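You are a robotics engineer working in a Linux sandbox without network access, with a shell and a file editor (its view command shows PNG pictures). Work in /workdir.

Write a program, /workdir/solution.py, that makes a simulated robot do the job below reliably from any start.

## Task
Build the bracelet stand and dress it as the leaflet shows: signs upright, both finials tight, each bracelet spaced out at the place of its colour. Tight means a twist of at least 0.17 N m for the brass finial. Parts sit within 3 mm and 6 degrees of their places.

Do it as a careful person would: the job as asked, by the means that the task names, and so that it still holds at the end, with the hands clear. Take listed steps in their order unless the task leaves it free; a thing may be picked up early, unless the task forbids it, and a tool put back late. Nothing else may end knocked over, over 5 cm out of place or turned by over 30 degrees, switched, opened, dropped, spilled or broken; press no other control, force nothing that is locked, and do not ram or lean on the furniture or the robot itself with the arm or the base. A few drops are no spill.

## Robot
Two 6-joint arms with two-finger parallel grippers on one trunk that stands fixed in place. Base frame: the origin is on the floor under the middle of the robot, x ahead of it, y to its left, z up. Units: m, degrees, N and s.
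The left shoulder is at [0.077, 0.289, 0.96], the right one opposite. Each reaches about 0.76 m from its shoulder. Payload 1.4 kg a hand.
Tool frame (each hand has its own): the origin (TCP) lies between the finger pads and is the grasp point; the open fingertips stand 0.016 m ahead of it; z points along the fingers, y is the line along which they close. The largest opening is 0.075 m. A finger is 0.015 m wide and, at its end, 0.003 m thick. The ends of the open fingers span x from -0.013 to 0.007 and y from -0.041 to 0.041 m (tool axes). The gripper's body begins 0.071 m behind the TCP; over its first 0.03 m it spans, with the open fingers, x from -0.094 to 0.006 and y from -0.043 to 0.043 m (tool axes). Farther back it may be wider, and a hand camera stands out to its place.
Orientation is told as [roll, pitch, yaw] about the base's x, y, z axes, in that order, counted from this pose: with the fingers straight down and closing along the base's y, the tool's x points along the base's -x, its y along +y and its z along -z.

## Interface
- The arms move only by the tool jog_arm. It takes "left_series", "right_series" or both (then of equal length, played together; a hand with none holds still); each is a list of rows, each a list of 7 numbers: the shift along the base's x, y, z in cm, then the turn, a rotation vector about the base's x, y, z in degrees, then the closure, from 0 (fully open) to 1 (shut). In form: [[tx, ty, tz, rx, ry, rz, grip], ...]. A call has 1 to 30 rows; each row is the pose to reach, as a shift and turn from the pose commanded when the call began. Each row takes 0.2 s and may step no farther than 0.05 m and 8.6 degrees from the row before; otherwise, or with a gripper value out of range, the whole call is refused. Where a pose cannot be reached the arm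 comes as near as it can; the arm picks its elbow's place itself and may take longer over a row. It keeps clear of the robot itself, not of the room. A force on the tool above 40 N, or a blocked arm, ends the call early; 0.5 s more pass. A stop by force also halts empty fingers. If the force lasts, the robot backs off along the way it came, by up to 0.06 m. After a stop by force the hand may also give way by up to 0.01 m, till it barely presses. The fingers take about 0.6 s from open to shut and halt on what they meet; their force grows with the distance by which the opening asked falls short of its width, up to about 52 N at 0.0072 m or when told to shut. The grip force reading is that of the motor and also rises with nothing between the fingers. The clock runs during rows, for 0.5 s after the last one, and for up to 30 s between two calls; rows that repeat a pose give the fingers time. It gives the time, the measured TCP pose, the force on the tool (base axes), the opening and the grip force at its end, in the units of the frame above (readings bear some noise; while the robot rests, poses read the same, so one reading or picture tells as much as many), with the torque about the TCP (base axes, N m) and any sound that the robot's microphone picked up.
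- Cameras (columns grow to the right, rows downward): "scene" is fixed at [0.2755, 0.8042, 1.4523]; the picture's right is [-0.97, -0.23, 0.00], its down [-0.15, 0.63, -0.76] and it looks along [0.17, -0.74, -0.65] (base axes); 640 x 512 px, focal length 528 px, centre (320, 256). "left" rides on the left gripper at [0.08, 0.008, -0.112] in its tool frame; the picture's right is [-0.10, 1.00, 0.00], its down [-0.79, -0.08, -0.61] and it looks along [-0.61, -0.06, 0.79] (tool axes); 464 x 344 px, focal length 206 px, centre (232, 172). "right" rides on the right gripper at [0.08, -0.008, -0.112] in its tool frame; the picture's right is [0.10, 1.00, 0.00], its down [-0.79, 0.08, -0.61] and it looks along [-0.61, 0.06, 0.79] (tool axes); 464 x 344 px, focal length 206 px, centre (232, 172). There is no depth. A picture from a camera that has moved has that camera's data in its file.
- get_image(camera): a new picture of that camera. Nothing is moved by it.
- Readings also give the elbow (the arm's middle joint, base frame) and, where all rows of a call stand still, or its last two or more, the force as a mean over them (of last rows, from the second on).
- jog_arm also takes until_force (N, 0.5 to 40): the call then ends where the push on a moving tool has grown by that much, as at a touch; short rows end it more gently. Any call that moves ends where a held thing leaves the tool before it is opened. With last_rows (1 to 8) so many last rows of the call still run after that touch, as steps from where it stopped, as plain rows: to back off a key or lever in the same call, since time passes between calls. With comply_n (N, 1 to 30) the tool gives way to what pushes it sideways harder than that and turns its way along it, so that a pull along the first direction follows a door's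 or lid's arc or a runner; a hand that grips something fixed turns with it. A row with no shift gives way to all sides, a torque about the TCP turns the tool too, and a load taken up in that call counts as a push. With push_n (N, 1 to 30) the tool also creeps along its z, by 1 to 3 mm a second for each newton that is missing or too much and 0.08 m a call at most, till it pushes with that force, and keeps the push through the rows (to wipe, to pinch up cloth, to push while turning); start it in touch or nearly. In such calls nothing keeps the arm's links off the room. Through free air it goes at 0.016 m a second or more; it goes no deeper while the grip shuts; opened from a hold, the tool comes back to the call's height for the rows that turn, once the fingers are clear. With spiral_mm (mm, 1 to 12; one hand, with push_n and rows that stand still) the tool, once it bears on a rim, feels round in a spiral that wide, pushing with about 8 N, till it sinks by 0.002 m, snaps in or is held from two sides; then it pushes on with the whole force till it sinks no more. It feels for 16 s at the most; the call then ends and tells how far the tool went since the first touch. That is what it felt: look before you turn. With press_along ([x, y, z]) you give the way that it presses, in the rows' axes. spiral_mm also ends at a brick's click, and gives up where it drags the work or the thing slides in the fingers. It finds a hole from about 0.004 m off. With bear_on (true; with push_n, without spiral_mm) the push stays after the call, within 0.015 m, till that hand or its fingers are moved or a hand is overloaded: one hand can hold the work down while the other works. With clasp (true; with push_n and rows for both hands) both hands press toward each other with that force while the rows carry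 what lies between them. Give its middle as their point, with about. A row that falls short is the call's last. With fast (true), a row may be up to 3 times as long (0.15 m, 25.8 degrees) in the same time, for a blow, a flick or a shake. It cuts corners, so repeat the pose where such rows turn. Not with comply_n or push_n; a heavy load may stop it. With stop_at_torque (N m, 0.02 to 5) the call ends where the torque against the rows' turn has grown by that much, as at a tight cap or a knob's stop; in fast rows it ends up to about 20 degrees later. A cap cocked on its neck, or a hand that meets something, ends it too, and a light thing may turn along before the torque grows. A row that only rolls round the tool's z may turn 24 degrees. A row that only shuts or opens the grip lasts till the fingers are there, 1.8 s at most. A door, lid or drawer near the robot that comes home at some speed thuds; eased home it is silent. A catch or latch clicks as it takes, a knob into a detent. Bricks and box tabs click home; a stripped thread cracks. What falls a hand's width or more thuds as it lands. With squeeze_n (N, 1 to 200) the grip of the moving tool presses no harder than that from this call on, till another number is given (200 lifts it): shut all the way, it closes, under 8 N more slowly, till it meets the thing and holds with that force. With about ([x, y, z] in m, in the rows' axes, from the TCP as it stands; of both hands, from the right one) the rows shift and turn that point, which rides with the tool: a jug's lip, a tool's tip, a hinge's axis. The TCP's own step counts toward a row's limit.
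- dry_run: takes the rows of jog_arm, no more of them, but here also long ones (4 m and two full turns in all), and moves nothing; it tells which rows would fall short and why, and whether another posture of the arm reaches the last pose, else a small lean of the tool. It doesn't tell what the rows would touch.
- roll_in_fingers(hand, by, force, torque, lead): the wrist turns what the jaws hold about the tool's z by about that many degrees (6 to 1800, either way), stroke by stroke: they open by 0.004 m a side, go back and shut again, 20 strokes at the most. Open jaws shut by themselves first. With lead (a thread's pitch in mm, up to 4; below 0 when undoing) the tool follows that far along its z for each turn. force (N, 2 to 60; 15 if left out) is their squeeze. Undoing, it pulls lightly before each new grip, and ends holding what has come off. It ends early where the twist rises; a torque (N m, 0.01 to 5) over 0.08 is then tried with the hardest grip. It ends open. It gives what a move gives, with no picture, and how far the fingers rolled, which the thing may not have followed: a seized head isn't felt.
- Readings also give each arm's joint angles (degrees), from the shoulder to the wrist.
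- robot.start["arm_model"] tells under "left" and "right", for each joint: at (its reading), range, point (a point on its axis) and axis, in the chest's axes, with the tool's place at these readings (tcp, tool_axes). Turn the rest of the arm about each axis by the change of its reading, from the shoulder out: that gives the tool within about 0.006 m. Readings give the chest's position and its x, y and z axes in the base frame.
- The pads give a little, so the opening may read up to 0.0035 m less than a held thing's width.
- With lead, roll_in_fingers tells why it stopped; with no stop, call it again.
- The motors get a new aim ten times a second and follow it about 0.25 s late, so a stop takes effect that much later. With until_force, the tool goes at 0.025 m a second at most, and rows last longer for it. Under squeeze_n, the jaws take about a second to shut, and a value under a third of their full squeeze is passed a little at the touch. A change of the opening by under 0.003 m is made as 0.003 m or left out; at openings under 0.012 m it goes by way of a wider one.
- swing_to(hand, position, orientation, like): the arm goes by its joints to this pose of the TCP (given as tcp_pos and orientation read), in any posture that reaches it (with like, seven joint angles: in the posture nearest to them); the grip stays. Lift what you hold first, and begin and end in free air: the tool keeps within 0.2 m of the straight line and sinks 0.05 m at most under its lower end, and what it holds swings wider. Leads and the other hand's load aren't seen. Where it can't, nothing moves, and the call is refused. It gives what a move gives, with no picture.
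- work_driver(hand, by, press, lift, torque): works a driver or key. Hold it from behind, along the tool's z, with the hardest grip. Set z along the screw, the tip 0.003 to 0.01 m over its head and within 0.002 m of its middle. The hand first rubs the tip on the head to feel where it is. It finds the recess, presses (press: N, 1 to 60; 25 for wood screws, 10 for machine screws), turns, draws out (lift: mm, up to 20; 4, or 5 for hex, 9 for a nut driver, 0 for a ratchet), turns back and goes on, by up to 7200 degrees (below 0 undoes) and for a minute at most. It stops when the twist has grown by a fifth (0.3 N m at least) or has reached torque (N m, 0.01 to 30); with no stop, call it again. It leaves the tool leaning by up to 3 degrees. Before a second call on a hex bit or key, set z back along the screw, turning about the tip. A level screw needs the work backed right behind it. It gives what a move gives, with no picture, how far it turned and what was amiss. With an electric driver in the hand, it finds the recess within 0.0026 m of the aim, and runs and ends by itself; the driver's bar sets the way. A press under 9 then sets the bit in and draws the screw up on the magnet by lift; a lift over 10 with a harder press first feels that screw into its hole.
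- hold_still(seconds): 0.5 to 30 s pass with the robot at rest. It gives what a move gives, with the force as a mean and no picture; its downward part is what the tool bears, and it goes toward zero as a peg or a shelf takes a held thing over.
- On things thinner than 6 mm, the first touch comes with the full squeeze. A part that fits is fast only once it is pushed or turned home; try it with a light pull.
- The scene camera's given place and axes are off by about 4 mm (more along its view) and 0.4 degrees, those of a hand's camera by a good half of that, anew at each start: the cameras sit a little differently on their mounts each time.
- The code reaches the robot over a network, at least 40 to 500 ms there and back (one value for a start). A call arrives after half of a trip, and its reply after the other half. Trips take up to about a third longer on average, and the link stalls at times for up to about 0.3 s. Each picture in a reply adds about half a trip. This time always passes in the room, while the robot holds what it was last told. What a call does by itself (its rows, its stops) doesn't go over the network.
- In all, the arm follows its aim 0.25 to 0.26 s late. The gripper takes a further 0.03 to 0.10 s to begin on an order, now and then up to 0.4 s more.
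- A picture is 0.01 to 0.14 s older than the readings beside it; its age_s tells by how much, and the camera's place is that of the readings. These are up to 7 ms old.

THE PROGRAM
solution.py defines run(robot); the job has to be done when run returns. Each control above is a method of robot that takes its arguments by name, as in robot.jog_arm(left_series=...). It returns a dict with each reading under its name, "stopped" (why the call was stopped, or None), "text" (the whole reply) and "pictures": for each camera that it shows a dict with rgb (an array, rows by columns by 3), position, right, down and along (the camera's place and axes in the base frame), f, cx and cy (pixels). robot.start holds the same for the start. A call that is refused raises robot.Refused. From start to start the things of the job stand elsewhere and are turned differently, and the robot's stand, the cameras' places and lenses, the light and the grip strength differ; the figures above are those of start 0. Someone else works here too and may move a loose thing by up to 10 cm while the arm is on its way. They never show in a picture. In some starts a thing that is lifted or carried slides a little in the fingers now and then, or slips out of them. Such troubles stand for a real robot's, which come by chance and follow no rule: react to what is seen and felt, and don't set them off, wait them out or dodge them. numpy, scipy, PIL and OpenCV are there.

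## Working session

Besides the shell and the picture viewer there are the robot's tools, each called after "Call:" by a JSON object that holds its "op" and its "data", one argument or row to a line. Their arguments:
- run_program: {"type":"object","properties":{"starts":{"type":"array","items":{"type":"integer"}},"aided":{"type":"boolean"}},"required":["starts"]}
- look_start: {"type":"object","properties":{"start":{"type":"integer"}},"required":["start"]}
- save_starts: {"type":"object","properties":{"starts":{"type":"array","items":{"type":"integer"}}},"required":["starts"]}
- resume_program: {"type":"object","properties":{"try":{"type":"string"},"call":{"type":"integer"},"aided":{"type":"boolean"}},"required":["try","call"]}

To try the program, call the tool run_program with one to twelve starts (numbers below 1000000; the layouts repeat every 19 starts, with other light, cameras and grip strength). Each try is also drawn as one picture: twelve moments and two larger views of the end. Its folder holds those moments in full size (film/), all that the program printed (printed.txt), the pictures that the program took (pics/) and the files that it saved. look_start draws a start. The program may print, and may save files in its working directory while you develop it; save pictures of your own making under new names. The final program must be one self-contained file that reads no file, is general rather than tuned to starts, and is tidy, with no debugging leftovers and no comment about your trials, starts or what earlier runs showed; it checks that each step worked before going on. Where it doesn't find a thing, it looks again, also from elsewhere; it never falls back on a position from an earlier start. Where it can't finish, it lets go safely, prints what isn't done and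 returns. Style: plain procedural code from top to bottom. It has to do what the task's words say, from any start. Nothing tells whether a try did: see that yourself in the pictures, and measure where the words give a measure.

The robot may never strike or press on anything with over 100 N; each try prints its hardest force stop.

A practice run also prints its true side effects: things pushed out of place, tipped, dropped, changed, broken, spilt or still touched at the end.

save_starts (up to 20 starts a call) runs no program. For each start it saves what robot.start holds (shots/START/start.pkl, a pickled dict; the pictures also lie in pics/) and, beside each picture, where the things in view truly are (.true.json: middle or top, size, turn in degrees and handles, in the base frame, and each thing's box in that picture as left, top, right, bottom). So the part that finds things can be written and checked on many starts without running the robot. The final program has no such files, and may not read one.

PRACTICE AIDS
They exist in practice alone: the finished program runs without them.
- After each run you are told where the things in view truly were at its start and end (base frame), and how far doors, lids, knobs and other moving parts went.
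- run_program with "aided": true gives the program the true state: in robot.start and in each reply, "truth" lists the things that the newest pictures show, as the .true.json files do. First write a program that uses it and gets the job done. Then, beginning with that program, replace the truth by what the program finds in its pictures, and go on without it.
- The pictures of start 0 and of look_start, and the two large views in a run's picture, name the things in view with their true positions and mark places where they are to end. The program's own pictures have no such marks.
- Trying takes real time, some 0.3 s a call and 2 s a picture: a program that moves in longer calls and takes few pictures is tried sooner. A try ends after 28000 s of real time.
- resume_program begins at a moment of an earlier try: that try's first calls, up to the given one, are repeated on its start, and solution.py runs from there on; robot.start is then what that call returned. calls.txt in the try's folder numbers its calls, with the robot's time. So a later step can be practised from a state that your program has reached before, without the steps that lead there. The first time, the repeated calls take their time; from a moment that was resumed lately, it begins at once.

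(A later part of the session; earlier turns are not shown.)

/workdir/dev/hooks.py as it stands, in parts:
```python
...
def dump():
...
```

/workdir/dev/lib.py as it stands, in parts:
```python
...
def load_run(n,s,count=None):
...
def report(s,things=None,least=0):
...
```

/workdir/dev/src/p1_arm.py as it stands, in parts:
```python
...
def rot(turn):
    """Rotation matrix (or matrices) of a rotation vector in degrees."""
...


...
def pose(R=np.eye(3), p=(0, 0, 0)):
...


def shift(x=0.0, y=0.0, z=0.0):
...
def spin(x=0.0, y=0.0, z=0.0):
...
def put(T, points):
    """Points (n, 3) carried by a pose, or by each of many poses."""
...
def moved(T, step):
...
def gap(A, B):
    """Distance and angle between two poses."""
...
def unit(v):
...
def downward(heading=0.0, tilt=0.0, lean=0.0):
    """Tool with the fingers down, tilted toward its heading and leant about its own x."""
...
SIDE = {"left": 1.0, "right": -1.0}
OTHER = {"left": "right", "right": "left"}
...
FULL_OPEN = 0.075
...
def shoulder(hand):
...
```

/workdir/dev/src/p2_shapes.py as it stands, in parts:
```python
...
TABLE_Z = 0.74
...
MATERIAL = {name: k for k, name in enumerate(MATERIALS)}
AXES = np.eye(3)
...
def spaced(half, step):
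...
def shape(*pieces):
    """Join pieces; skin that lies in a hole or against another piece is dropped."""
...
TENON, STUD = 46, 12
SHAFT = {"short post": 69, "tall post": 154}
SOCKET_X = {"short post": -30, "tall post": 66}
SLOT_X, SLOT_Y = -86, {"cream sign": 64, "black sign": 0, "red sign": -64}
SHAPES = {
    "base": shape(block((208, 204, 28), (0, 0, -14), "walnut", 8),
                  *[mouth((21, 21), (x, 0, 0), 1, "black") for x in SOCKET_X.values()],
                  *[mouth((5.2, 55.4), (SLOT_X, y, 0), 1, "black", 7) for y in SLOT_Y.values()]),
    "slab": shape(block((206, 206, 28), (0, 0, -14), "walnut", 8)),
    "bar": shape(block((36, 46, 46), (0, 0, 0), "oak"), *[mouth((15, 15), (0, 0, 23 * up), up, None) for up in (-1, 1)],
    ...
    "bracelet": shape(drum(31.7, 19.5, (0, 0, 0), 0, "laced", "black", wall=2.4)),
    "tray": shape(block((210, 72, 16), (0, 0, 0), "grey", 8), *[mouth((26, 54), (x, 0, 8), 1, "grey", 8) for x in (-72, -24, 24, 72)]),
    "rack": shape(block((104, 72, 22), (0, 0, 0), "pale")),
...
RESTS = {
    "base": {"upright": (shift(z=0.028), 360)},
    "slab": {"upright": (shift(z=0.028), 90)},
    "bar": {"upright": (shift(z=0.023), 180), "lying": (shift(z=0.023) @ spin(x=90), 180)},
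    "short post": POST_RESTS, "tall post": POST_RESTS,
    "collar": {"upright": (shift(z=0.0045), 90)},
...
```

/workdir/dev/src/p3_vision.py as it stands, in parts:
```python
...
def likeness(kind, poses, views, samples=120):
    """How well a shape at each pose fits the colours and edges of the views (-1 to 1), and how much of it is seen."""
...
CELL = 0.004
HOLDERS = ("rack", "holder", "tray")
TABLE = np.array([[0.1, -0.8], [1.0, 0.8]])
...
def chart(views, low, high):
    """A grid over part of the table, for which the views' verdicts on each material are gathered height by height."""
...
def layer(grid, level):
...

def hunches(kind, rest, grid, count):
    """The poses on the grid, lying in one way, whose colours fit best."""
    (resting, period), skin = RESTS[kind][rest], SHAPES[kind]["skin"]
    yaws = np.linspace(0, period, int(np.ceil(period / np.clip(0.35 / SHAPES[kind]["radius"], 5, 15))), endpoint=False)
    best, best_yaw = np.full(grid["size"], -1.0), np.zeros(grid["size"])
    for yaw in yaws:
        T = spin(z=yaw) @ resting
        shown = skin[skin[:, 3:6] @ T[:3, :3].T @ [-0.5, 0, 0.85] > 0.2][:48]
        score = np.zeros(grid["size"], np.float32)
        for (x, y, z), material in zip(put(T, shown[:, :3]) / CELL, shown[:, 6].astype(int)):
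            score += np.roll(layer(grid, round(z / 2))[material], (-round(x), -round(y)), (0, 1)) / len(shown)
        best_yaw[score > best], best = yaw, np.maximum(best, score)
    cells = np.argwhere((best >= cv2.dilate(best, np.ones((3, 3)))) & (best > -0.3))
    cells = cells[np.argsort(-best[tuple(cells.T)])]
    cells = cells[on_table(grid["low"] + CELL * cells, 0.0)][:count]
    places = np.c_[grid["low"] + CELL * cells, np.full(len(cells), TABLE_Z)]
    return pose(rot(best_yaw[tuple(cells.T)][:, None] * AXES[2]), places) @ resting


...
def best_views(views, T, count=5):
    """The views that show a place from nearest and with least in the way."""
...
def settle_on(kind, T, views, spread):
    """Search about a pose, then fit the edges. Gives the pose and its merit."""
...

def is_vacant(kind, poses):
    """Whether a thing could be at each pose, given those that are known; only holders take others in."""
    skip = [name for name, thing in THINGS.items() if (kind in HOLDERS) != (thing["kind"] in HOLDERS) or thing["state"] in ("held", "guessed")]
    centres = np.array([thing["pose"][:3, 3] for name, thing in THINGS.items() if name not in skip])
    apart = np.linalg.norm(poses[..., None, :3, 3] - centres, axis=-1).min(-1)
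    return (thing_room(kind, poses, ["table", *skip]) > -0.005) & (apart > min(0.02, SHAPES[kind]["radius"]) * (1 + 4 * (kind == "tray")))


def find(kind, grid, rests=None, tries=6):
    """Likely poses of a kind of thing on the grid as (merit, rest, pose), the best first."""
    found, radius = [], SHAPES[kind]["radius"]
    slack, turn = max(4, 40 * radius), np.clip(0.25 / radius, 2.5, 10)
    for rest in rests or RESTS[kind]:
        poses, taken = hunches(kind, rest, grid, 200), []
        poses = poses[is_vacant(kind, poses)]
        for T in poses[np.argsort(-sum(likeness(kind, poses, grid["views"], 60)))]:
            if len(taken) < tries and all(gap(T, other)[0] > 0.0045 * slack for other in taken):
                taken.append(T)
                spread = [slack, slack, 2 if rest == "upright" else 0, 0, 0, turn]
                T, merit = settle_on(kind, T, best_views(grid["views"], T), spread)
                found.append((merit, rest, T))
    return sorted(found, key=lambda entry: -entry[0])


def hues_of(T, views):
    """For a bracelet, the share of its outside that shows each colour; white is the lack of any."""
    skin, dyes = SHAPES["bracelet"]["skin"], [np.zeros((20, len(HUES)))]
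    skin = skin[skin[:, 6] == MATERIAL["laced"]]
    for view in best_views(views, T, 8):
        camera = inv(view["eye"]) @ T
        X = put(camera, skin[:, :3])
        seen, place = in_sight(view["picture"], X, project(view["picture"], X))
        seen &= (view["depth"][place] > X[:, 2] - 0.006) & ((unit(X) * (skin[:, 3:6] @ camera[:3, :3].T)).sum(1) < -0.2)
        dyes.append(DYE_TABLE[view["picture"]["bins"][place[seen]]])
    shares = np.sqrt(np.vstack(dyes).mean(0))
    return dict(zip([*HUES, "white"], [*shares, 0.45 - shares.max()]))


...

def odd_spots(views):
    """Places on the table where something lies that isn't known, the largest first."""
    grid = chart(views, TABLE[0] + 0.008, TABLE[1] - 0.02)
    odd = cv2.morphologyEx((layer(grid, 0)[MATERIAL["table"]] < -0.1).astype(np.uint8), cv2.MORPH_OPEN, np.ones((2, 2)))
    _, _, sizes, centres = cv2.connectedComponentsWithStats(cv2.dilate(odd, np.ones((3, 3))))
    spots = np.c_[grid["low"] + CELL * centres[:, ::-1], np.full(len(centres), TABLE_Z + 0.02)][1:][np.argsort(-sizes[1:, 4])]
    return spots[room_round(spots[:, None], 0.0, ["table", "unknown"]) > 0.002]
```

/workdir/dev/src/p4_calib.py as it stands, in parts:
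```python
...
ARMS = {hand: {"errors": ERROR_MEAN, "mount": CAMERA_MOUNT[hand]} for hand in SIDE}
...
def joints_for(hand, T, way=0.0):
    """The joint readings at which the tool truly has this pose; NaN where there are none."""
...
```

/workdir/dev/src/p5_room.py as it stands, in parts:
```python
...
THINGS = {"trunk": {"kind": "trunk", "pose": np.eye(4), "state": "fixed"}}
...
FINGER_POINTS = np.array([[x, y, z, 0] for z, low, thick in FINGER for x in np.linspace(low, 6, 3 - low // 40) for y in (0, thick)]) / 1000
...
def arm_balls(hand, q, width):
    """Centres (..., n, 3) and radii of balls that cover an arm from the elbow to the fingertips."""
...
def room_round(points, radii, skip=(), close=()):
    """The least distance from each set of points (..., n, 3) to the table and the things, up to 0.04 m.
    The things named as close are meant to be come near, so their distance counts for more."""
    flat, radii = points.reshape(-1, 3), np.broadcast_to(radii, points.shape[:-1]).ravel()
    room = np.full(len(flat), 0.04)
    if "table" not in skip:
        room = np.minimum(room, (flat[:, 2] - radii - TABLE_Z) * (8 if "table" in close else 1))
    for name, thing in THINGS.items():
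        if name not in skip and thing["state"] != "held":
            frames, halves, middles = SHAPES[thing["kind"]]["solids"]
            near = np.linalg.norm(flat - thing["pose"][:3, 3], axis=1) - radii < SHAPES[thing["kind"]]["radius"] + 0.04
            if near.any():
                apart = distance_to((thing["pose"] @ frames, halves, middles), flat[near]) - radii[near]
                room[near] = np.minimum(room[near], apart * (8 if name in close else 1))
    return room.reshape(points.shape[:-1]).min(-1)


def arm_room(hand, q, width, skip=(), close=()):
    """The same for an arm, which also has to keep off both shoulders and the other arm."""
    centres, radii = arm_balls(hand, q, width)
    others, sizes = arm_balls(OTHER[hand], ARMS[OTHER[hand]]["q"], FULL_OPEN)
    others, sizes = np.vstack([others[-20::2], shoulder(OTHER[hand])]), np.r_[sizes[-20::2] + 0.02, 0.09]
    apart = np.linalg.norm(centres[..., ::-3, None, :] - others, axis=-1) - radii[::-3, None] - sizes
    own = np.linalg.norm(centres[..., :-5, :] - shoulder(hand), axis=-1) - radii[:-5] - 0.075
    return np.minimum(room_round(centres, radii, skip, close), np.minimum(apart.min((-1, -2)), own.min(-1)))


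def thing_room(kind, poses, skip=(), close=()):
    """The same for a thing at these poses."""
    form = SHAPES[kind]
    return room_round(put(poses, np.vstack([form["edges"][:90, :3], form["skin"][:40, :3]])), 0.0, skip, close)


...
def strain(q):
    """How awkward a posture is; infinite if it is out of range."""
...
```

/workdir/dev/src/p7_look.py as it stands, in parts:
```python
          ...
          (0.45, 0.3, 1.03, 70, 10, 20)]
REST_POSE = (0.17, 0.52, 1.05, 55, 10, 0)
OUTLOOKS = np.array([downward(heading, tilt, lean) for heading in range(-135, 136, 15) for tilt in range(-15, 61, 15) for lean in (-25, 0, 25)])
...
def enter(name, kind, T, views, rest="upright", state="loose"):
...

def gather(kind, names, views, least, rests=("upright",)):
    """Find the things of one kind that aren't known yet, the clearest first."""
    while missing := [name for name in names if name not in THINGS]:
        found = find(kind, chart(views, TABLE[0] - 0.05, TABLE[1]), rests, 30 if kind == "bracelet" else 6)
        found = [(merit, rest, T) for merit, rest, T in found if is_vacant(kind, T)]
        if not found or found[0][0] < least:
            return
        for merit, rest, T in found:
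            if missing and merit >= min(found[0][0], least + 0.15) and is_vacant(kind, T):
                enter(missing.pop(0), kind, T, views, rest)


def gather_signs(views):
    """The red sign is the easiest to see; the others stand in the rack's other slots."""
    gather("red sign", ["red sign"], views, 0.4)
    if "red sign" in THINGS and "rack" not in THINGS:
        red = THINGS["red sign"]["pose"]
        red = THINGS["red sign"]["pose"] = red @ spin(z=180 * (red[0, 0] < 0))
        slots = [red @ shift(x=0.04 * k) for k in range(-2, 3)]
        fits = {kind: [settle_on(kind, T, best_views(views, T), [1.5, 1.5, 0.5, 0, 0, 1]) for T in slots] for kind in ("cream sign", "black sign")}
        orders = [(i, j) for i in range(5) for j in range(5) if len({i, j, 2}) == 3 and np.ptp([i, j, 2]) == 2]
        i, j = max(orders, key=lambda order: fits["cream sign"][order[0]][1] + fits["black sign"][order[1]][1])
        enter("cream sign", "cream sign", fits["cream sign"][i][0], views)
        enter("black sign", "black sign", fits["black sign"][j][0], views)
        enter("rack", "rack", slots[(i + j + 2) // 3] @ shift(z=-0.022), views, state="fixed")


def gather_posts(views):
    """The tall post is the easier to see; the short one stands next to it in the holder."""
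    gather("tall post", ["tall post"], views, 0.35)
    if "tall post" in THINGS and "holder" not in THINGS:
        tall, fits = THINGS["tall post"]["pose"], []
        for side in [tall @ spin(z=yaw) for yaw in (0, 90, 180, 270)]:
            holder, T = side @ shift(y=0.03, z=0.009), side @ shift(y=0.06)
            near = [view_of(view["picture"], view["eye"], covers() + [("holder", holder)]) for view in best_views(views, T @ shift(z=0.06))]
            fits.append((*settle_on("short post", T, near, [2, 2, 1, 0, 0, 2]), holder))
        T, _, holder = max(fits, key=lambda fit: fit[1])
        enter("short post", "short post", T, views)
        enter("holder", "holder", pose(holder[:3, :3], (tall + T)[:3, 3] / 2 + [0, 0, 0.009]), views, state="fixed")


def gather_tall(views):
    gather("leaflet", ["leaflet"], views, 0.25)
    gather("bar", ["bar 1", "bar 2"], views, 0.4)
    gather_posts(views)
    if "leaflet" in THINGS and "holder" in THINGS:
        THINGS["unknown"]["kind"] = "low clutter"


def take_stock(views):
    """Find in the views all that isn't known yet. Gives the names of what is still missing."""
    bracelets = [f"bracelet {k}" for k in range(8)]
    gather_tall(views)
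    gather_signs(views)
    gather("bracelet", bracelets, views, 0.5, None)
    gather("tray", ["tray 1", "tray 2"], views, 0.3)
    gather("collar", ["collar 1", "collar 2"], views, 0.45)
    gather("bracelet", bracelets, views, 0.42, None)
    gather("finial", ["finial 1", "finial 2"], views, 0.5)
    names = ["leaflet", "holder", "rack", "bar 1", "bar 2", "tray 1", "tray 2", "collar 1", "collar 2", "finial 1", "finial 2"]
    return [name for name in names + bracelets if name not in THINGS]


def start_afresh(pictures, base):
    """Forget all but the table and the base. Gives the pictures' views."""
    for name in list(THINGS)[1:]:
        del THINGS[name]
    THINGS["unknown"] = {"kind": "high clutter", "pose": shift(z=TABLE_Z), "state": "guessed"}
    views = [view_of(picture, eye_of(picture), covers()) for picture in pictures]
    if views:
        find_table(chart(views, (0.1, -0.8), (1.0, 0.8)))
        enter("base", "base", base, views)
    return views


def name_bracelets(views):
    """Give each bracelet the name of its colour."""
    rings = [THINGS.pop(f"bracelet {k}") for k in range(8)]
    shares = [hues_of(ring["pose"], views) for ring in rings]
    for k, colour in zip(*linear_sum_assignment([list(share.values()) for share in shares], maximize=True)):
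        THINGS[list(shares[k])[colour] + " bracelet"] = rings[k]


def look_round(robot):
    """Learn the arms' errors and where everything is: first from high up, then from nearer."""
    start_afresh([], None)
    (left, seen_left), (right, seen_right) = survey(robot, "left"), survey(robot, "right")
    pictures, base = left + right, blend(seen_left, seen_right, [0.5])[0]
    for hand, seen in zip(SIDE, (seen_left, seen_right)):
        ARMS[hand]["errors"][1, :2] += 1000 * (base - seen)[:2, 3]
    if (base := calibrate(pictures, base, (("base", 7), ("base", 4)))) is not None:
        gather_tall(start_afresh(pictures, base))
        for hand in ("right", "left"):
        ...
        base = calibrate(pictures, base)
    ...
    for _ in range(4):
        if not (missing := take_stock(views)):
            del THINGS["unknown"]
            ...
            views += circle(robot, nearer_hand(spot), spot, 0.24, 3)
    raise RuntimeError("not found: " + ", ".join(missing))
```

View /tmp/o.png

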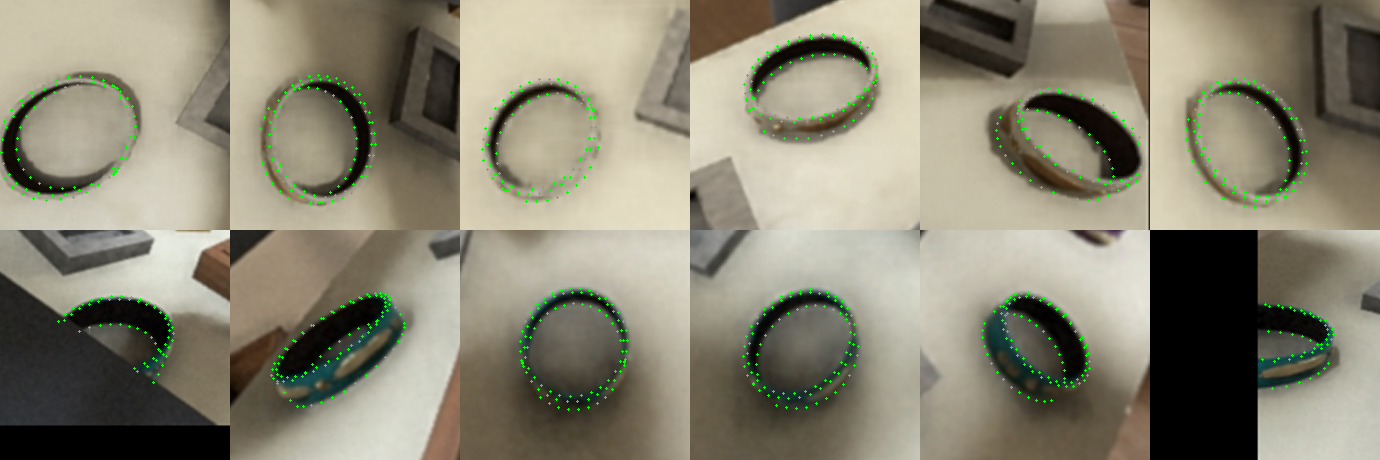

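```bash
cd /workdir/dev; export OMP_NUM_THREADS=1 OPENBLAS_NUM_THREADS=1; python - <<'E'
f='src/p3_vision.py'; s=open(f).read()
a=s.index('def hunches'); b=s.index('    best, best_yaw')
s=s[:a]+'''def yaws_for(kind, rest):
    period = RESTS[kind][rest][1]
    return np.linspace(0, period, int(np.ceil(period / np.clip(0.35 / SHAPES[kind]["radius"], 5, 15))), endpoint=False)


def hunches(kind, rest, grid, count):
    """The poses on the grid, lying in one way, whose colours fit best."""
    resting, skin = RESTS[kind][rest][0], SHAPES[kind]["skin"]
'''+s[b:]
s=s.replace('for yaw in yaws:','for yaw in yaws_for(kind, rest):')
a=s.index('def find(kind'); b=s.index('def hues_of')
s=s[:a]+'''def try_poses(kind, rest, poses, scores, views, tries):
    """Fit the most promising of these poses. Gives (merit, rest, pose) for each."""
    radius, found, taken = SHAPES[kind]["radius"], [], []
    slack, turn = max(4, 40 * radius), np.clip(0.25 / radius, 2.5, 10)
    spread = [slack, slack, 2 if rest == "upright" and kind != "tray" else 0, 0, 0, turn]
    poses = poses[np.argsort(-scores)[:200]]
    for T in poses[is_vacant(kind, poses)]:
        if len(taken) < tries and all(gap(T, other)[0] > 0.0045 * slack for other in taken):
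            taken.append(T)
            T, merit = settle_on(kind, T, best_views(views, T), spread)
            found.append((merit, rest, T))
    return found


def find(kind, views, rests, tries=6):
    """Likely poses of a kind of thing anywhere on the table."""
    grid, found = chart(views, TABLE[0] - 0.05, TABLE[1]), []
    for rest in rests:
        poses = hunches(kind, rest, grid, 200)
        found += try_poses(kind, rest, poses, sum(likeness(kind, poses, views, 60)), views, tries)
    return found


def search(kind, views, rests, centre, reach):
    """The same near one place, by trying every pose there."""
    steps, found = spaced(reach, max(0.005, 0.06 * SHAPES[kind]["radius"])), []
    places = np.array([[centre[0] + x, centre[1] + y, TABLE_Z] for x in steps for y in steps if np.hypot(x, y) <= reach])
    near = best_views(views, pose(p=centre), 4)
    for rest in rests:
        poses = np.vstack([moved(spin(z=yaw) @ RESTS[kind][rest][0], places) for yaw in yaws_for(kind, rest)])
        found += try_poses(kind, rest, poses, sum(likeness(kind, poses, near, 30)), views, 3)
    return found


'''+s[b:]
open(f,'w').write(s)
f='src/p7_look.py'; s=open(f).read()
a=s.index('def gather(kind'); b=s.index('def gather_signs')
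s=s[:a]+'''def missing(kind):
    return [name for name in STOCK[kind][1] if name not in THINGS]


def accept(kind, found, views, extra=0.0):
    """Enter the clearest of these finds as things that were missing. Tells whether there were any."""
    before = missing(kind)
    for merit, rest, T in sorted(found, key=lambda entry: -entry[0]):
        if missing(kind) and merit >= STOCK[kind][0] + extra and is_vacant(kind, T):
            enter(missing(kind)[0], kind, T, views, rest)
    return missing(kind) != before


def gather(kind, views):
    if missing(kind):
        accept(kind, find(kind, views, ["upright"]), views)


def gather_bracelets(views):
    """Bracelets lie or stand on the table, or stand in the pockets of the trays."""
    if missing("bracelet"):
        accept("bracelet", find("bracelet", views, ["upright", "lying"], 12), views, 0.1)
    gather("tray", views)
    pockets = [THINGS[name]["pose"] @ shift(x=x / 1000, z=0.03) for name in STOCK["tray"][1] if name in THINGS for x in POCKET_X]
    while missing("bracelet") and pockets:
        found = try_poses("bracelet", "upright", np.array(pockets), np.zeros(len(pockets)), views, len(pockets))
        if not accept("bracelet", found, views):
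            break


'''+s[b:]
s=s.replace('gather("red sign", ["red sign"], views, 0.4)','gather("red sign", views)').replace('gather("tall post", ["tall post"], views, 0.35)','gather("tall post", views)')
s=s.replace('gather("leaflet", ["leaflet"], views, 0.25)','gather("leaflet", views)').replace('gather("bar", ["bar 1", "bar 2"], views, 0.4)','gather("bar", views)')
a=s.index('def take_stock'); b=s.index('def start_afresh')
s=s[:a]+'''def take_stock(views):
    """Find in the views all that isn't known yet. Gives the names of what is still missing."""
    gather_tall(views)
    gather_signs(views)
    gather_bracelets(views)
    gather("collar", views)
    gather("finial", views)
    for kind, rest in (("bracelet", "lying"), ("bracelet", "upright"), ("collar", "upright"), ("finial", "upright")):
        if missing(kind):
            spots = odd_spots(views)[:12]
            accept(kind, [entry for spot in spots for entry in search(kind, views, [rest], spot, 0.04)], views, 0.05)
    return [name for kind in STOCK for name in missing(kind)]


'''+s[b:]
s=s.replace('''        if not (missing := take_stock(views)):''','''        if not (unseen := take_stock(views)):''').replace('", ".join(missing))','", ".join(unseen))')
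s=s.replace('''REST_POSE =''','''# For each kind that is searched for: the merit that a find needs, and the names of its things.
STOCK = {"leaflet": (0.25, ["leaflet"]), "bar": (0.4, ["bar 1", "bar 2"]), "tall post": (0.35, ["tall post"]),
         "red sign": (0.4, ["red sign"]), "tray": (0.3, ["tray 1", "tray 2"]), "collar": (0.45, ["collar 1", "collar 2"]),
         "finial": (0.5, ["finial 1", "finial 2"]), "bracelet": (0.42, [f"bracelet {k}" for k in range(8)])}
REST_POSE =''')
s=s.replace('''rings = [THINGS.pop(f"bracelet {k}") for k in range(8)]''','''rings = [THINGS.pop(name) for name in STOCK["bracelet"][1]]''')
open(f,'w').write(s)
f='src/p2_shapes.py'; s=open(f).read()
s=s.replace('for x in (-72, -24, 24, 72)]','for x in POCKET_X]').replace('SHAPES = {','POCKET_X = (-72, -24, 24, 72)\nSHAPES = {')
open(f,'w').write(s)
E
cat > dbg4.py <<'E'
import lib
from lib import *
_a=lib.accept
def acc(kind,found,views,extra=0.):
    b=set(THINGS); r=_a(kind,found,views,extra); new=[THINGS[n]['pose'] for n in THINGS if n not in b]
    ms=sorted([(round(m,2),any(T is N for N in new)) for m,_,T in found if any(T is N for N in new) or is_vacant(kind,T)],reverse=True)
    print(kind,[m for m,k in ms if k],[m for m,k in ms if not k][:1],end=' | '); return r
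lib.accept=acc
for a in sys.argv[1:]:
    n,s=map(int,a.split(':'))
    L,P=load_run(n,s,62); B=L['shots'][-1]['things']['base']['pose']
    V=start_afresh(P,B); t=time.time()
    m=take_stock(V); print(m,round(time.time()-t))
    if not m: name_bracelets(V)
    report(s,least=3.5); print([(n[:3],int(t['pose'][1,3]*1000)) for n,t in THINGS.items() if 'brace' in n])
    pickle.dump((dict(THINGS),TABLE.copy(),{h:dict(ARMS[h]) for h in SIDE}),open(f'/tmp/w{s}.pkl','wb'))
E
(python dbg4.py 16:1 16:7 16:9 16:0 > /tmp/a1 2>&1 & python dbg4.py 16:4 16:8 15:2 >/tmp/a7 2>&1; wait); cat /tmp/a1 /tmp/a7
```

```text
leaflet [0.66] [0.47] | bar [0.68, 0.67] [] | tall post [0.55] [0.05] | red sign [0.56] [] | bracelet [0.84, 0.77, 0.76, 0.64, 0.64, 0.62, 0.61] [0.24] | tray [0.68, 0.66] [0.38] | bracelet [] [0.11] | collar [0.6, 0.51] [] | finial [0.73, 0.7] [] | bracelet [0.67] [0.21] | [] 30
1 leaflet(644,-54,742) tall post(514,257,746)e4 short post(506,196,746)e4 tray 1(284,-342,747) tray 2(305,308,747) finial 1(617,-313,749) finial 2(580,-416,750) red b(273,471,750)e5 blue b(267,-412,776)e48 white b(255,-184,750)e134 
[('pur', -53), ('tea', 140), ('red', 471), ('ora', -365), ('blu', -412), ('gre', 284), ('yel', 332), ('whi', -184)]
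leaflet [0.6] [0.5] | bar [0.67, 0.58] [] | tall post [0.54] [0.17] | red sign [0.47] [0.35] | bracelet [0.76, 0.62, 0.62, 0.61, 0.57] [0.34] | tray [0.54, 0.47] [0.37] | bracelet [0.57, 0.47] [0.1] | bracelet [] [0.1] | collar [0.67, 0.61] [] | finial [0.71, 0.7] [] | bracelet [] [0.35] | bracelet [] [0.24] | ['bracelet 7'] 33
7 leaflet(642,-5,741) short post(505,192,746)e5 b 2(258,-382,775)e48 b 3(357,245,773)e5 tray 1(352,223,747) tray 2(256,-313,747) b 6(255,-286,779)e48 finial 1(383,-304,750) finial 2(354,-455,749) 
[('bra', -134), ('bra', 199), ('bra', -382), ('bra', 245), ('bra', -333), ('bra', 293), ('bra', -286)]
leaflet [0.58] [0.5] | bar [0.67, 0.6] [] | tall post [0.49] [0.22] | red sign [0.52] [] | bracelet [0.82, 0.68, 0.58, 0.55, 0.53] [0.4] | tray [0.62, 0.49] [0.16] | bracelet [0.57, 0.48] [0.14] | bracelet [] [0.14] | collar [0.65, 0.64] [] | finial [0.66, 0.62] [] | bracelet [0.71] [0.36] | [] 29
9 leaflet(607,70,743) bar 1(363,422,763)e4 short post(443,207,745)e9 holder(446,236,754)e6 black sign(501,-238,769)e4 rack(462,-239,749)e4 tray 1(296,-249,748) tray 2(206,294,748) collar 1(532,321,745)e4 finial 1(381,-396,749) finial 2(328,-509,749) red b(230,478,750)e4 green b(204,272,774)e5 white b(296,-225,776)e48 blue b(216,-431,749)e155 
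[('red', 478), ('tea', 223), ('gre', 272), ('pur', -277), ('ora', -274), ('yel', 318), ('whi', -225), ('blu', -431)]
leaflet [0.61] [0.47] | bar [0.7, 0.69] [] | tall post [0.54] [] | red sign [0.63] [] | bracelet [0.79, 0.78, 0.77, 0.76, 0.67, 0.66, 0.64, 0.6] [0.41] | tray [0.68, 0.66] [0.0] | collar [0.65, 0.62] [] | finial [0.71, 0.68] [0.0] | [] 26
0 leaflet(728,-21,740) short post(588,145,746)e17 holder(596,177,755)e10 cream sign(609,-299,772)e4 tray 1(394,-362,747) tray 2(384,250,748) finial 1(522,-439,752) finial 2(730,-309,751) blue b(295,-469,749)e132 white b(309,-292,749)e123 orange b(397,-387,776)e5 
[('blu', -469), ('red', 412), ('pur', -189), ('tea', 161), ('whi', -292), ('yel', 274), ('gre', 225), ('ora', -387)]
leaflet [0.63] [0.53] | bar [0.72, 0.64] [] | tall post [0.44] [0.15] | red sign [0.54] [0.23] | bracelet [0.82, 0.79, 0.77, 0.77, 0.6, 0.59, 0.57] [0.47] | tray [0.67] [0.26] | bracelet [] [0.17] | collar [0.65, 0.62] [] | finial [0.72, 0.69] [] | bracelet [0.54] [0.25] | ['tray 2'] 30
4 leaflet(667,21,742) bar 2(416,368,760)e4 short post(492,252,744)e8 holder(496,282,753)e4 b 3(352,-324,750)e75 b 4(259,408,775)e4 b 6(492,-200,749)e139 tray 1(281,-251,748) collar 1(599,448,743)e4 finial 1(556,-438,751) finial 2(461,-270,751) b 7(528,-201,750)e173 
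[('bra', -88), ('bra', 91), ('bra', -249), ('bra', -324), ('bra', 408), ('bra', 361), ('bra', -200), ('bra', -201)]
leaflet [0.57] [0.47] | bar [0.71, 0.71] [] | tall post [0.48] [-0.04] | red sign [0.61] [] | bracelet [0.81, 0.79, 0.76, 0.73, 0.65, 0.6, 0.57] [0.51] | tray [0.75, 0.62] [0.0] | bracelet [0.52] [0.1] | collar [0.64, 0.62] [] | finial [0.65, 0.65] [] | [] 24
8 leaflet(722,2,740) short post(551,252,747)e6 holder(554,283,756)e4 cream sign(565,-194,772)e4 tray 1(337,351,747) tray 2(313,-223,747) collar 1(521,561,745)e4 finial 1(721,-300,750) finial 2(617,-308,750) red b(263,456,750)e4 blue b(321,-295,777)e48 white b(310,-200,778)e49 
[('pur', 18), ('gre', 267), ('tea', 210), ('red', 456), ('yel', 375), ('blu', -295), ('ora', -248), ('whi', -200)]
leaflet [0.6] [0.39] | bar [0.69, 0.65] [] | tall post [0.58] [0.03] | red sign [0.6] [] | bracelet [0.81, 0.8, 0.79, 0.66, 0.63] [0.48] | tray [0.68, 0.62] [] | bracelet [0.61] [0.17] | bracelet [] [0.17] | collar [0.69, 0.64] [] | finial [0.75, 0.71] [] | bracelet [0.86] [0.32] | bracelet [0.47] [0.31] | [] 35
2 leaflet(617,-24,740) short post(492,199,747)e11 holder(498,228,755)e6 tray 1(280,-301,747) tray 2(376,315,747) collar 1(544,466,745)e4 finial 1(619,-319,752) finial 2(669,-395,750) blue b(280,-373,776)e78 white b(338,-213,773)e109 
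[('pur', -148), ('red', 403), ('tea', 152), ('ora', -325), ('blu', -373), ('yel', 339), ('gre', 154), ('whi', -213)]
```

```bash
cd /workdir/dev; export OMP_NUM_THREADS=1 OPENBLAS_NUM_THREADS=1; python - <<'E'
f='src/p7_look.py'; s=open(f).read()
a=s.index('        tall, fits = THINGS["tall post"]'); b=s.index('def gather_tall')
s=s[:a]+'''        tall = THINGS["tall post"]["pose"]
        poses = np.array([tall @ spin(z=yaw) @ shift(y=0.06) for yaw in range(0, 360, 3)])
        T = poses[np.argmax(sum(likeness("short post", poses, best_views(views, tall @ shift(z=0.06), 12))))]
        THINGS["tall post"]["pose"] = T @ shift(y=-0.06)
        enter("short post", "short post", T, views)
        enter("holder", "holder", T @ shift(y=-0.03, z=0.009), views, state="fixed")


'''+s[b:]
a=s.index('    for kind, rest in (("bracelet", "lying")'); b=s.index('    return [name for kind in STOCK')
s=s[:a]+'''    for kind, rest in (("bracelet", "lying"), ("finial", "upright"), ("collar", "upright"), ("bracelet", "upright")):
        if missing(kind):
            spots = odd_spots(views)[:60 // len(yaws_for(kind, rest)) + 6]
            accept(kind, [entry for spot in spots for entry in search(kind, views, [rest], spot, 0.045)], views, 0.05)
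    gather("tray", views)
'''+s[b:]
open(f,'w').write(s)
f='src/p3_vision.py'; s=open(f).read()
a=s.index('def odd_spots'); 
s=s[:a]+'''def odd_spots(views):
    """Places on the table where something lies that isn't known, the oddest first."""
    grid = chart(views, TABLE[0] + 0.008, TABLE[1] - 0.02)
    odd = cv2.GaussianBlur(np.maximum(0.2 - layer(grid, 0)[MATERIAL["table"]], 0), (0, 0), 4)
    cells, spots = np.argwhere(odd > -1)[np.argsort(-odd.ravel())[:np.count_nonzero(odd > 0.1)]], []
    places = np.c_[grid["low"] + CELL * cells, np.full(len(cells), TABLE_Z + 0.02)]
    places = places[room_round(places[:, None], 0.0, ["table", "unknown"]) > 0.01] if len(cells) else places
    while len(places):
        spots.append(places[0])
        places = places[np.linalg.norm(places - places[0], axis=1) > 0.05]
    return spots
'''
s=s.replace('HOLDERS = ("rack", "holder", "tray")','''SHARES_ROOM = [{"bracelet", "tray"}, {"short post", "tall post", "holder"}, {"cream sign", "black sign", "red sign", "rack"}]''')
a=s.index('def is_vacant'); b=s.index('def try_poses')
s=s[:a]+'''def is_vacant(kind, poses, without=()):
    """Whether a thing could be at each pose, given those that are known."""
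    mates = [other for group in SHARES_ROOM if kind in group for other in group - {kind}]
    skip = [name for name, thing in THINGS.items() if thing["kind"] in mates or thing["state"] in ("held", "guessed") or name in without]
    centres = np.array([thing["pose"][:3, 3] for name, thing in THINGS.items() if name not in skip])
    apart = np.linalg.norm(poses[..., None, :3, 3] - centres, axis=-1).min(-1)
    return (thing_room(kind, poses, ["table", *skip]) > -0.005) & (apart > min(0.02, SHAPES[kind]["radius"]) * (1 + 4 * (kind == "tray")))


'''+s[b:]
open(f,'w').write(s)
E
(python dbg4.py 16:1 16:7 16:9 16:0 > /tmp/a1 2>&1 & python dbg4.py 16:4 16:8 15:2 >/tmp/a7 2>&1; wait); cat /tmp/a1 /tmp/a7 | grep -v "^\[("
```

```text
leaflet [0.66] [0.47] | bar [0.68, 0.67] [] | tall post [0.55] [0.05] | red sign [0.56] [] | bracelet [0.84, 0.77, 0.76, 0.64, 0.64, 0.62, 0.61] [0.24] | tray [0.68, 0.66] [] | bracelet [] [0.11] | collar [0.6, 0.51] [] | finial [0.73, 0.7] [] | bracelet [0.68] [0.26] | [] 44
1 leaflet(644,-54,742) tall post(514,257,746)e4 holder(513,227,755)e4 tray 1(284,-342,747) tray 2(305,308,747) finial 1(617,-313,749) finial 2(580,-416,750) red b(273,471,750)e5 blue b(267,-412,776)e48 white b(254,-184,750)e134 
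leaflet [0.6] [0.5] | bar [0.67, 0.58] [] | tall post [0.54] [0.17] | red sign [0.47] [0.35] | bracelet [0.76, 0.62, 0.62, 0.61, 0.57] [0.34] | tray [0.54, 0.47] [] | bracelet [0.57, 0.47] [0.1] | bracelet [] [0.1] | collar [0.67, 0.61] [] | finial [0.71, 0.7] [] | bracelet [0.76] [0.33] | [] 49
7 leaflet(642,-5,741) tray 1(352,223,747) tray 2(256,-313,747) finial 1(383,-304,750) finial 2(354,-455,749) blue b(258,-382,775)e48 yellow b(357,245,773)e5 white b(255,-286,779)e48 
leaflet [0.58] [0.5] | bar [0.67, 0.6] [] | tall post [0.49] [0.22] | red sign [0.52] [] | bracelet [0.82, 0.68, 0.58, 0.55, 0.53] [0.4] | tray [0.62, 0.49] [] | bracelet [0.57, 0.48] [0.14] | bracelet [] [0.14] | collar [0.65, 0.64] [] | finial [0.66, 0.62] [] | bracelet [0.72] [0.35] | [] 46
9 leaflet(607,70,743) bar 1(363,422,763)e4 black sign(501,-238,769)e4 rack(462,-239,749)e4 tray 1(296,-249,748) tray 2(206,294,748) collar 1(532,321,745)e4 finial 1(381,-396,749) finial 2(328,-509,749) red b(230,478,750)e4 green b(204,272,774)e5 white b(296,-225,776)e48 blue b(216,-430,749)e155 
leaflet [0.61] [0.47] | bar [0.7, 0.69] [] | tall post [0.54] [] | red sign [0.63] [] | bracelet [0.79, 0.78, 0.77, 0.76, 0.67, 0.66, 0.64, 0.6] [0.31] | tray [0.68, 0.66] [] | collar [0.65, 0.62] [] | finial [0.71, 0.68] [0.0] | [] 28
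0 leaflet(728,-21,740) cream sign(609,-299,772)e4 tray 1(394,-362,747) tray 2(384,250,748) finial 1(522,-439,752) finial 2(730,-309,751) blue b(295,-469,749)e132 white b(309,-292,749)e123 orange b(397,-387,776)e5 
leaflet [0.63] [0.53] | bar [0.72, 0.64] [] | tall post [0.44] [0.15] | red sign [0.54] [0.23] | bracelet [0.82, 0.79, 0.77, 0.77, 0.6, 0.59] [0.47] | tray [0.67, 0.49] [] | bracelet [0.54] [0.17] | bracelet [] [0.17] | collar [0.65, 0.62] [] | finial [0.72, 0.69] [] | bracelet [0.68] [0.37] | [] 45
4 leaflet(667,21,742) bar 2(416,368,760)e4 short post(502,251,743)e4 tray 1(281,-251,748) tray 2(256,385,747) collar 1(599,448,743)e4 finial 1(556,-438,751) finial 2(461,-270,751) blue b(352,-324,750)e75 yellow b(259,408,775)e4 white b(384,-138,749)e113 
leaflet [0.57] [0.47] | bar [0.71, 0.71] [] | tall post [0.48] [-0.04] | red sign [0.61] [] | bracelet [0.81, 0.79, 0.76, 0.73, 0.65, 0.6, 0.57] [0.51] | tray [0.75, 0.62] [] | bracelet [0.52] [0.1] | collar [0.64, 0.62] [] | finial [0.65, 0.65] [] | [] 31
8 leaflet(722,2,740) holder(558,283,756)e4 cream sign(565,-194,772)e4 tray 1(337,351,747) tray 2(313,-223,747) collar 1(521,561,745)e4 finial 1(721,-300,750) finial 2(617,-308,750) red b(263,456,750)e4 blue b(321,-295,777)e48 white b(310,-200,778)e49 
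leaflet [0.6] [0.39] | bar [0.69, 0.65] [] | tall post [0.58] [0.03] | red sign [0.6] [] | bracelet [0.81, 0.8, 0.79, 0.66, 0.63] [0.48] | tray [0.68, 0.62] [] | bracelet [0.61] [0.17] | bracelet [] [0.17] | collar [0.69, 0.64] [] | finial [0.75, 0.71] [] | bracelet [0.86] [0.3] | bracelet [] [0.35] | ['bracelet 7'] 53
2 leaflet(617,-24,740) b 4(280,-373,776)e78 tray 1(280,-301,747) tray 2(376,315,747) collar 1(544,466,745)e4 finial 1(619,-319,752) finial 2(669,-395,750) 
```

```bash
cd /workdir/dev; export OMP_NUM_THREADS=1 OPENBLAS_NUM_THREADS=1
python - <<'E'
f='src/p5_room.py'; s=open(f).read()
a=s.index('def arm_room'); b=s.index('def thing_room')
s=s[:a]+'''def arm_room(hand, q, width, skip=(), close=()):
    """The same for an arm, which also has to keep off both shoulders."""
    centres, radii = arm_balls(hand, q, width)
    other = np.linalg.norm(centres - shoulder(OTHER[hand]), axis=-1) - radii - 0.11
    own = np.linalg.norm(centres[..., :-5, :] - shoulder(hand), axis=-1) - radii[:-5] - 0.075
    return np.minimum(room_round(centres, radii, skip, close), np.minimum(other.min(-1), own.min(-1)))


'''+s[b:]
s=s.replace('''    return room.reshape(points.shape[:-1]).min(-1)''','''    return room.reshape(points.shape[:-1]).min(-1, initial=0.04)''')
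open(f,'w').write(s)
E
cat > src/p8_plan.py <<'E'


# ---------------------------------------------------------------- choosing grasps

PAD = np.array([[-0.002, 0, 0.007]])
UP = np.array([0.0, 0.0, 1.0])
TILTS = range(-30, 51, 10)


def pinches(frame, x, low, tilts, width, cost=0.0):
    """Grasps from above in a frame of the thing, with the pads at x and the fingertips down to that height (mm)."""
    grasps = []
    for tilt in tilts:
        tool = downward(0, tilt)
        place = [x / 1000 - put(tool, PAD)[0, 0], 0, low / 1000 - put(tool, FINGER_POINTS[:24, :3])[:, 2].min()]
        grasps.append((frame @ moved(tool, place), width / 1000, cost + 0.3 * (tilt / 50) ** 2))
    return grasps


def turns(axis, step):
    return pose(rot(np.arange(0, 360, step)[:, None] * AXES[axis]))


SIGN_GRASPS = pinches(spin(), 0, 11, TILTS, 54) + pinches(spin(z=180), 0, 11, TILTS, 54)
# For each kind: its grasps (tool pose on the thing, width, cost), the turns that leave it alike, and the squeeze (N).
HANDLING = {
    "cream sign": (SIGN_GRASPS, turns(2, 360), 30),
    "black sign": (SIGN_GRASPS, turns(2, 360), 30),
    "red sign": (SIGN_GRASPS, turns(2, 360), 30),
    "short post": (pinches(spin(), 0, SHAFT["short post"] - 18, TILTS, 20), turns(2, 90), 200),
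    "tall post": (pinches(spin(), 0, SHAFT["tall post"] - 18, TILTS, 20), turns(2, 90), 200),
    "collar": (pinches(spin(), 0, -3.3, TILTS, 40) + pinches(spin(), -12, -3.3, (45, 50), 40), turns(2, 90), 200),
    "bar": (pinches(spin(), 0, -6, TILTS, 46)
            + sum([pinches(spin(x=roll), x, -10, (-20, 0, 20, 35), 44, 1) for roll in (-55, -40, -20, 20, 40, 55) for x in (-34, 34)], []),
            turns(2, 180), 200),
    "finial": (pinches(spin(), 0, -9, TILTS, 24), turns(2, 15), 200),
    "bracelet": (pinches(spin(), 0, -10, TILTS, 65) + pinches(spin(y=90), 0, -8.3, (-35, -30, 0, 20, 35, 45, 50), 65),
                 np.vstack([turns(0, 15), spin(z=180) @ turns(0, 15)]), 20),
}


def line(poses, step, count):
    """For each pose, poses along a straight way that begins there."""
    return moved(poses[..., None, :, :], np.linspace(0, 1, count)[:, None] * np.asarray(step)[..., None, :])


def stations(hand, name, P, out, spare, close=()):
    """The ways in which a hand can hold a thing at a pose, move it free by the shift out, and come or go with the fingers
    open by the spare width. Gives for each usable grasp its cost, the thing's pose and the empty hand's shift."""
    thing, best = THINGS[name], {}
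    grasps, alike, _ = HANDLING[thing["kind"]]
    holds, widths, costs = map(np.array, zip(*grasps))
    tools = (P @ alike)[None] @ holds[:, None]
    g, s = np.nonzero(np.isfinite(strain(joints_for(hand, tools))))
    close, count = [name, "table", *close], int(np.linalg.norm(out) / 0.02) + 2
    THINGS[name] = {**thing, "pose": P, "state": "loose"}
    for width in np.unique(widths[g]):
        some = np.nonzero(widths[g] == width)[0]
        opening = min(width + spare, FULL_OPEN)
        some = some[arm_room(hand, joints_for(hand, tools[g[some], s[some]]), opening, (), close) > 0.003]
        if not len(some):
            continue
        T = tools[g[some], s[some]]
        backs = 0.07 * np.stack([-T[:, :3, 2], unit(UP - T[:, :3, 2]), np.broadcast_to(UP, (len(T), 3))], 1)
        carried, empty = joints_for(hand, line(T, out, count)), joints_for(hand, line(T[:, None], backs, 5))
        cost = strain(carried).max(-1)[:, None] + 0.3 * strain(empty).max(-1) + costs[g[some], None]
        k, b = np.nonzero(np.isfinite(cost))
        room = np.minimum(arm_room(hand, carried[k], width, [name], close).min(-1, initial=1), arm_room(hand, empty[k, b], opening, (), close).min(-1, initial=1))
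        for k, b, total in zip(k, b, np.where(room > 0.003, cost[k, b] + np.maximum(0.02 - room, 0) * 60, np.inf)):
            if total < best.get(g[some[k]], [np.inf])[0]:
                best[g[some[k]]] = (total, P @ alike[s[some[k]]], backs[k, b])
    THINGS[name] = thing
    return best


# ---------------------------------------------------------------- the stand as the leaflet shows it

SOCKET_DEPTH, SLOT_DEPTH, SAG = 22, 12, 7.3
POSTS = list(SOCKET_X)
# Bracelets in the leaflet's order: the post whose bar they hang on, and how far to the left of it (mm).
BRACELETS = {"yellow": ("short post", -45), "teal": ("short post", 45), "purple": ("short post", -90), "orange": ("short post", 90),
             "white": ("tall post", -45), "red": ("tall post", 45), "blue": ("tall post", -90), "green": ("tall post", 90)}


def places():
    """The parts' places in the leaflet's order: the kind or name that goes there, its pose on the base,
    and the shift (in the base's axes) that takes it off."""
    top = {post: SHAFT[post] - SOCKET_DEPTH for post in POSTS}
    rows = [(sign, [SLOT_X, SLOT_Y[sign], 27 - SLOT_DEPTH], 0, [0, 0, SLOT_DEPTH + 12]) for sign in ("black sign", "red sign", "cream sign")]
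    rows += [(post, [SOCKET_X[post], 0, -SOCKET_DEPTH], 0, [0, 0, SOCKET_DEPTH + 12]) for post in POSTS[::-1]]
    rows += [("collar", [SOCKET_X[post], 0, 4.5], 0, [0, 0, top[post] + TENON + STUD + 10]) for post in POSTS[::-1]]
    rows += [("bar", [SOCKET_X[post], 0, top[post] + 23], 90, [0, 0, TENON + STUD + 10]) for post in POSTS]
    rows += [("finial", [SOCKET_X[post], 0, top[post] + TENON + 11], 0, [0, 0, STUD + 10]) for post in POSTS]
    rows += [(colour + " bracelet", [SOCKET_X[post], y, top[post] + 23], 90, [0, np.sign(y) * 150 - y, 0]) for colour, (post, y) in BRACELETS.items()]
    return [(part, moved(spin(z=yaw), np.array(place) / 1000), np.array(out) / 1000) for part, place, yaw, out in rows]
E
cat > pl1.py <<'E'
from lib import *
def kind_of(part): return 'bracelet' if 'brace' in part else part
def tilt_of(T): return np.degrees(np.arccos(-T[2,2]))
def feas(x,y,yaw,verbose=False):
    for n in list(THINGS)[1:]: del THINGS[n]
    B=moved(spin(z=yaw),[x,y,.768]); THINGS['base']={'kind':'base','pose':B,'state':'loose'}; o=[]
    for i,(part,Q,out) in enumerate(places()):
        n=f'p{i}'; THINGS[n]={'kind':kind_of(part),'pose':B@Q,'state':'loose'}
        r={h:stations(h,n,B@Q,B[:3,:3]@out,.007 if 'sign' in part else .016,list(THINGS)[1:]) for h in SIDE}
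        if verbose: print(part,' '.join(h[0]+':'+','.join('%d(%.1f)'%(g,v[0]) for g,v in sorted(r[h].items()) if v[0]<3 and (part!='bar' or g<9)) for h in SIDE))
        o.append(min([v[0] for h in SIDE for v in r[h].values()]+[9.9]))
    return o
if __name__=='__main__':
    t=time.time(); feas(.36,0,0,True); print(time.time()-t)
    for x,y,yaw in ((.31,0,0),(.41,0,0),(.45,0,0),(.49,0,0),(.41,.08,0),(.41,0,20),(.41,0,180),(.47,0,180)): print(x,y,yaw,np.round(feas(x,y,yaw),1))
E
python pl1.py
```

```text
black sign l:1(0.4),2(0.2),3(0.2),4(0.3),5(0.6) r:1(0.4),2(0.2),3(0.2),4(0.3),5(0.6)
red sign l:2(1.1),3(1.3),4(0.9),5(0.7),11(1.9),12(2.5) r:0(0.9),1(0.7),2(0.9),3(1.1),4(0.9),5(0.7)
cream sign l:0(0.9),1(0.7),2(0.9),3(1.1),4(0.9),5(0.7) r:2(1.1),3(1.3),4(0.9),5(0.7),11(1.9),12(2.5)
tall post l:5(0.2),6(0.3),7(0.4),8(0.6) r:5(0.2),6(0.3),7(0.4),8(0.6)
short post l:2(0.5),3(0.2),4(0.2),5(0.3),6(0.4),7(0.5),8(0.8) r:2(0.5),3(0.2),4(0.2),5(0.3),6(0.4),7(0.5),8(0.8)
collar l:10(1.3) r:10(1.3)
collar l:6(1.3),7(1.2),8(1.4),9(1.3),10(1.4) r:6(1.3),7(1.2),8(1.4),9(1.3),10(1.4)
bar l:3(0.4),4(0.2),5(0.3),6(0.4),7(0.5),8(0.7) r:3(0.4),4(0.2),5(0.3),6(0.4),7(0.5),8(0.7)
bar l:6(0.4),7(0.4),8(0.6) r:6(0.4),7(0.4),8(0.6)
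finial l:0(0.8),1(0.7),2(0.7),3(0.6),4(0.4),5(0.5),6(0.6),7(0.7),8(1.0) r:0(0.8),1(0.7),2(0.7),3(0.6),4(0.4),5(0.5),6(0.6),7(0.7),8(1.0)
finial l:0(1.8),5(0.6),6(0.4),7(0.5),8(0.7) r:0(1.8),5(0.6),6(0.4),7(0.5),8(0.7)
yellow bracelet l:3(0.5),4(0.3),5(0.3),6(0.3) r:1(0.4),2(0.3),3(0.2),4(0.2),5(0.3),6(0.4),7(0.6),8(0.8),9(0.7),10(0.8),14(1.7)
teal bracelet l:1(0.4),2(0.3),3(0.2),4(0.2),5(0.3),6(0.4),7(0.6),8(0.8),9(0.7),10(0.8),14(1.7) r:3(0.5),4(0.3),5(0.3),6(0.3)
purple bracelet l:3(0.5),4(0.3),5(0.3),6(0.3) r:0(0.7),1(0.3),2(0.2),3(0.2),4(0.2),5(0.3),6(0.4),7(0.6),8(0.8),9(0.7),10(0.8),12(1.9),13(0.8),14(0.8),15(0.9)
orange bracelet l:0(0.7),1(0.3),2(0.2),3(0.2),4(0.2),5(0.3),6(0.4),7(0.6),8(0.8),9(0.7),10(0.8),12(1.9),13(0.8),14(0.8),15(0.9) r:3(0.5),4(0.3),5(0.3),6(0.3)
white bracelet l:2(1.5),3(0.6),4(0.4),5(0.3),6(0.3) r:0(1.1),1(1.3),2(0.3),3(0.2),4(0.2),5(0.2),6(0.3),7(0.5),8(0.7),9(0.6),10(0.6),13(1.1),14(1.1),15(1.2)
red bracelet l:0(1.1),1(1.3),2(0.3),3(0.2),4(0.2),5(0.2),6(0.3),7(0.5),8(0.7),9(0.6),10(0.6),13(1.1),14(1.1),15(1.2) r:2(1.5),3(0.6),4(0.4),5(0.3),6(0.3)
blue bracelet l:1(2.1),2(1.5),3(0.6),4(0.4),5(0.3),6(0.3) r:0(0.6),1(0.4),2(0.3),3(0.2),4(0.2),5(0.2),6(0.3),7(0.5),8(0.7),9(0.6),10(0.6),12(1.3),13(0.7),14(0.7),15(0.8)
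green bracelet l:0(0.6),1(0.4),2(0.3),3(0.2),4(0.2),5(0.2),6(0.3),7(0.5),8(0.7),9(0.6),10(0.6),12(1.3),13(0.7),14(0.7),15(0.8) r:1(2.1),2(1.5),3(0.6),4(0.4),5(0.3),6(0.3)
10.803959608078003
0.31 0 0 [0.3 0.6 0.6 0.2 0.2 1.4 1.3 0.2 0.3 0.4 0.4 0.3 0.3 0.3 0.3 0.2 0.2 0.2 0.2]
0.41 0 0 [0.2 0.6 0.6 0.3 0.2 1.3 1.1 0.2 0.6 0.4 0.5 0.2 0.2 0.2 0.2 0.2 0.2 0.2 0.2]
0.45 0 0 [0.2 0.5 0.5 0.3 0.2 1.3 1.1 0.2 1.  0.4 0.5 0.2 0.2 0.2 0.2 0.2 0.2 0.2 0.2]
0.49 0 0 [0.2 0.5 0.5 0.4 0.2 9.9 1.1 0.3 1.2 0.4 0.6 0.2 0.2 0.1 0.1 0.2 0.2 0.2 0.2]
0.41 0.08 0 [0.1 0.6 0.6 0.1 0.1 1.3 1.1 0.2 0.6 0.4 0.4 0.2 0.2 0.2 0.2 0.2 0.2 0.2 0.1]
0.41 0 20 [0.1 0.5 0.6 0.2 0.1 1.2 1.  0.2 0.3 0.4 0.4 0.2 0.2 0.2 0.1 0.2 0.1 0.2 0.1]
0.41 0 180 [0.2 0.4 0.4 0.2 0.2 1.4 1.1 0.3 0.3 0.4 0.4 0.2 0.2 0.2 0.2 0.3 0.3 0.2 0.2]
0.47 0 180 [0.3 0.5 0.5 0.2 0.4 1.3 1.1 0.5 0.3 0.5 0.5 0.3 0.3 0.3 0.3 0.2 0.2 0.2 0.2]
```

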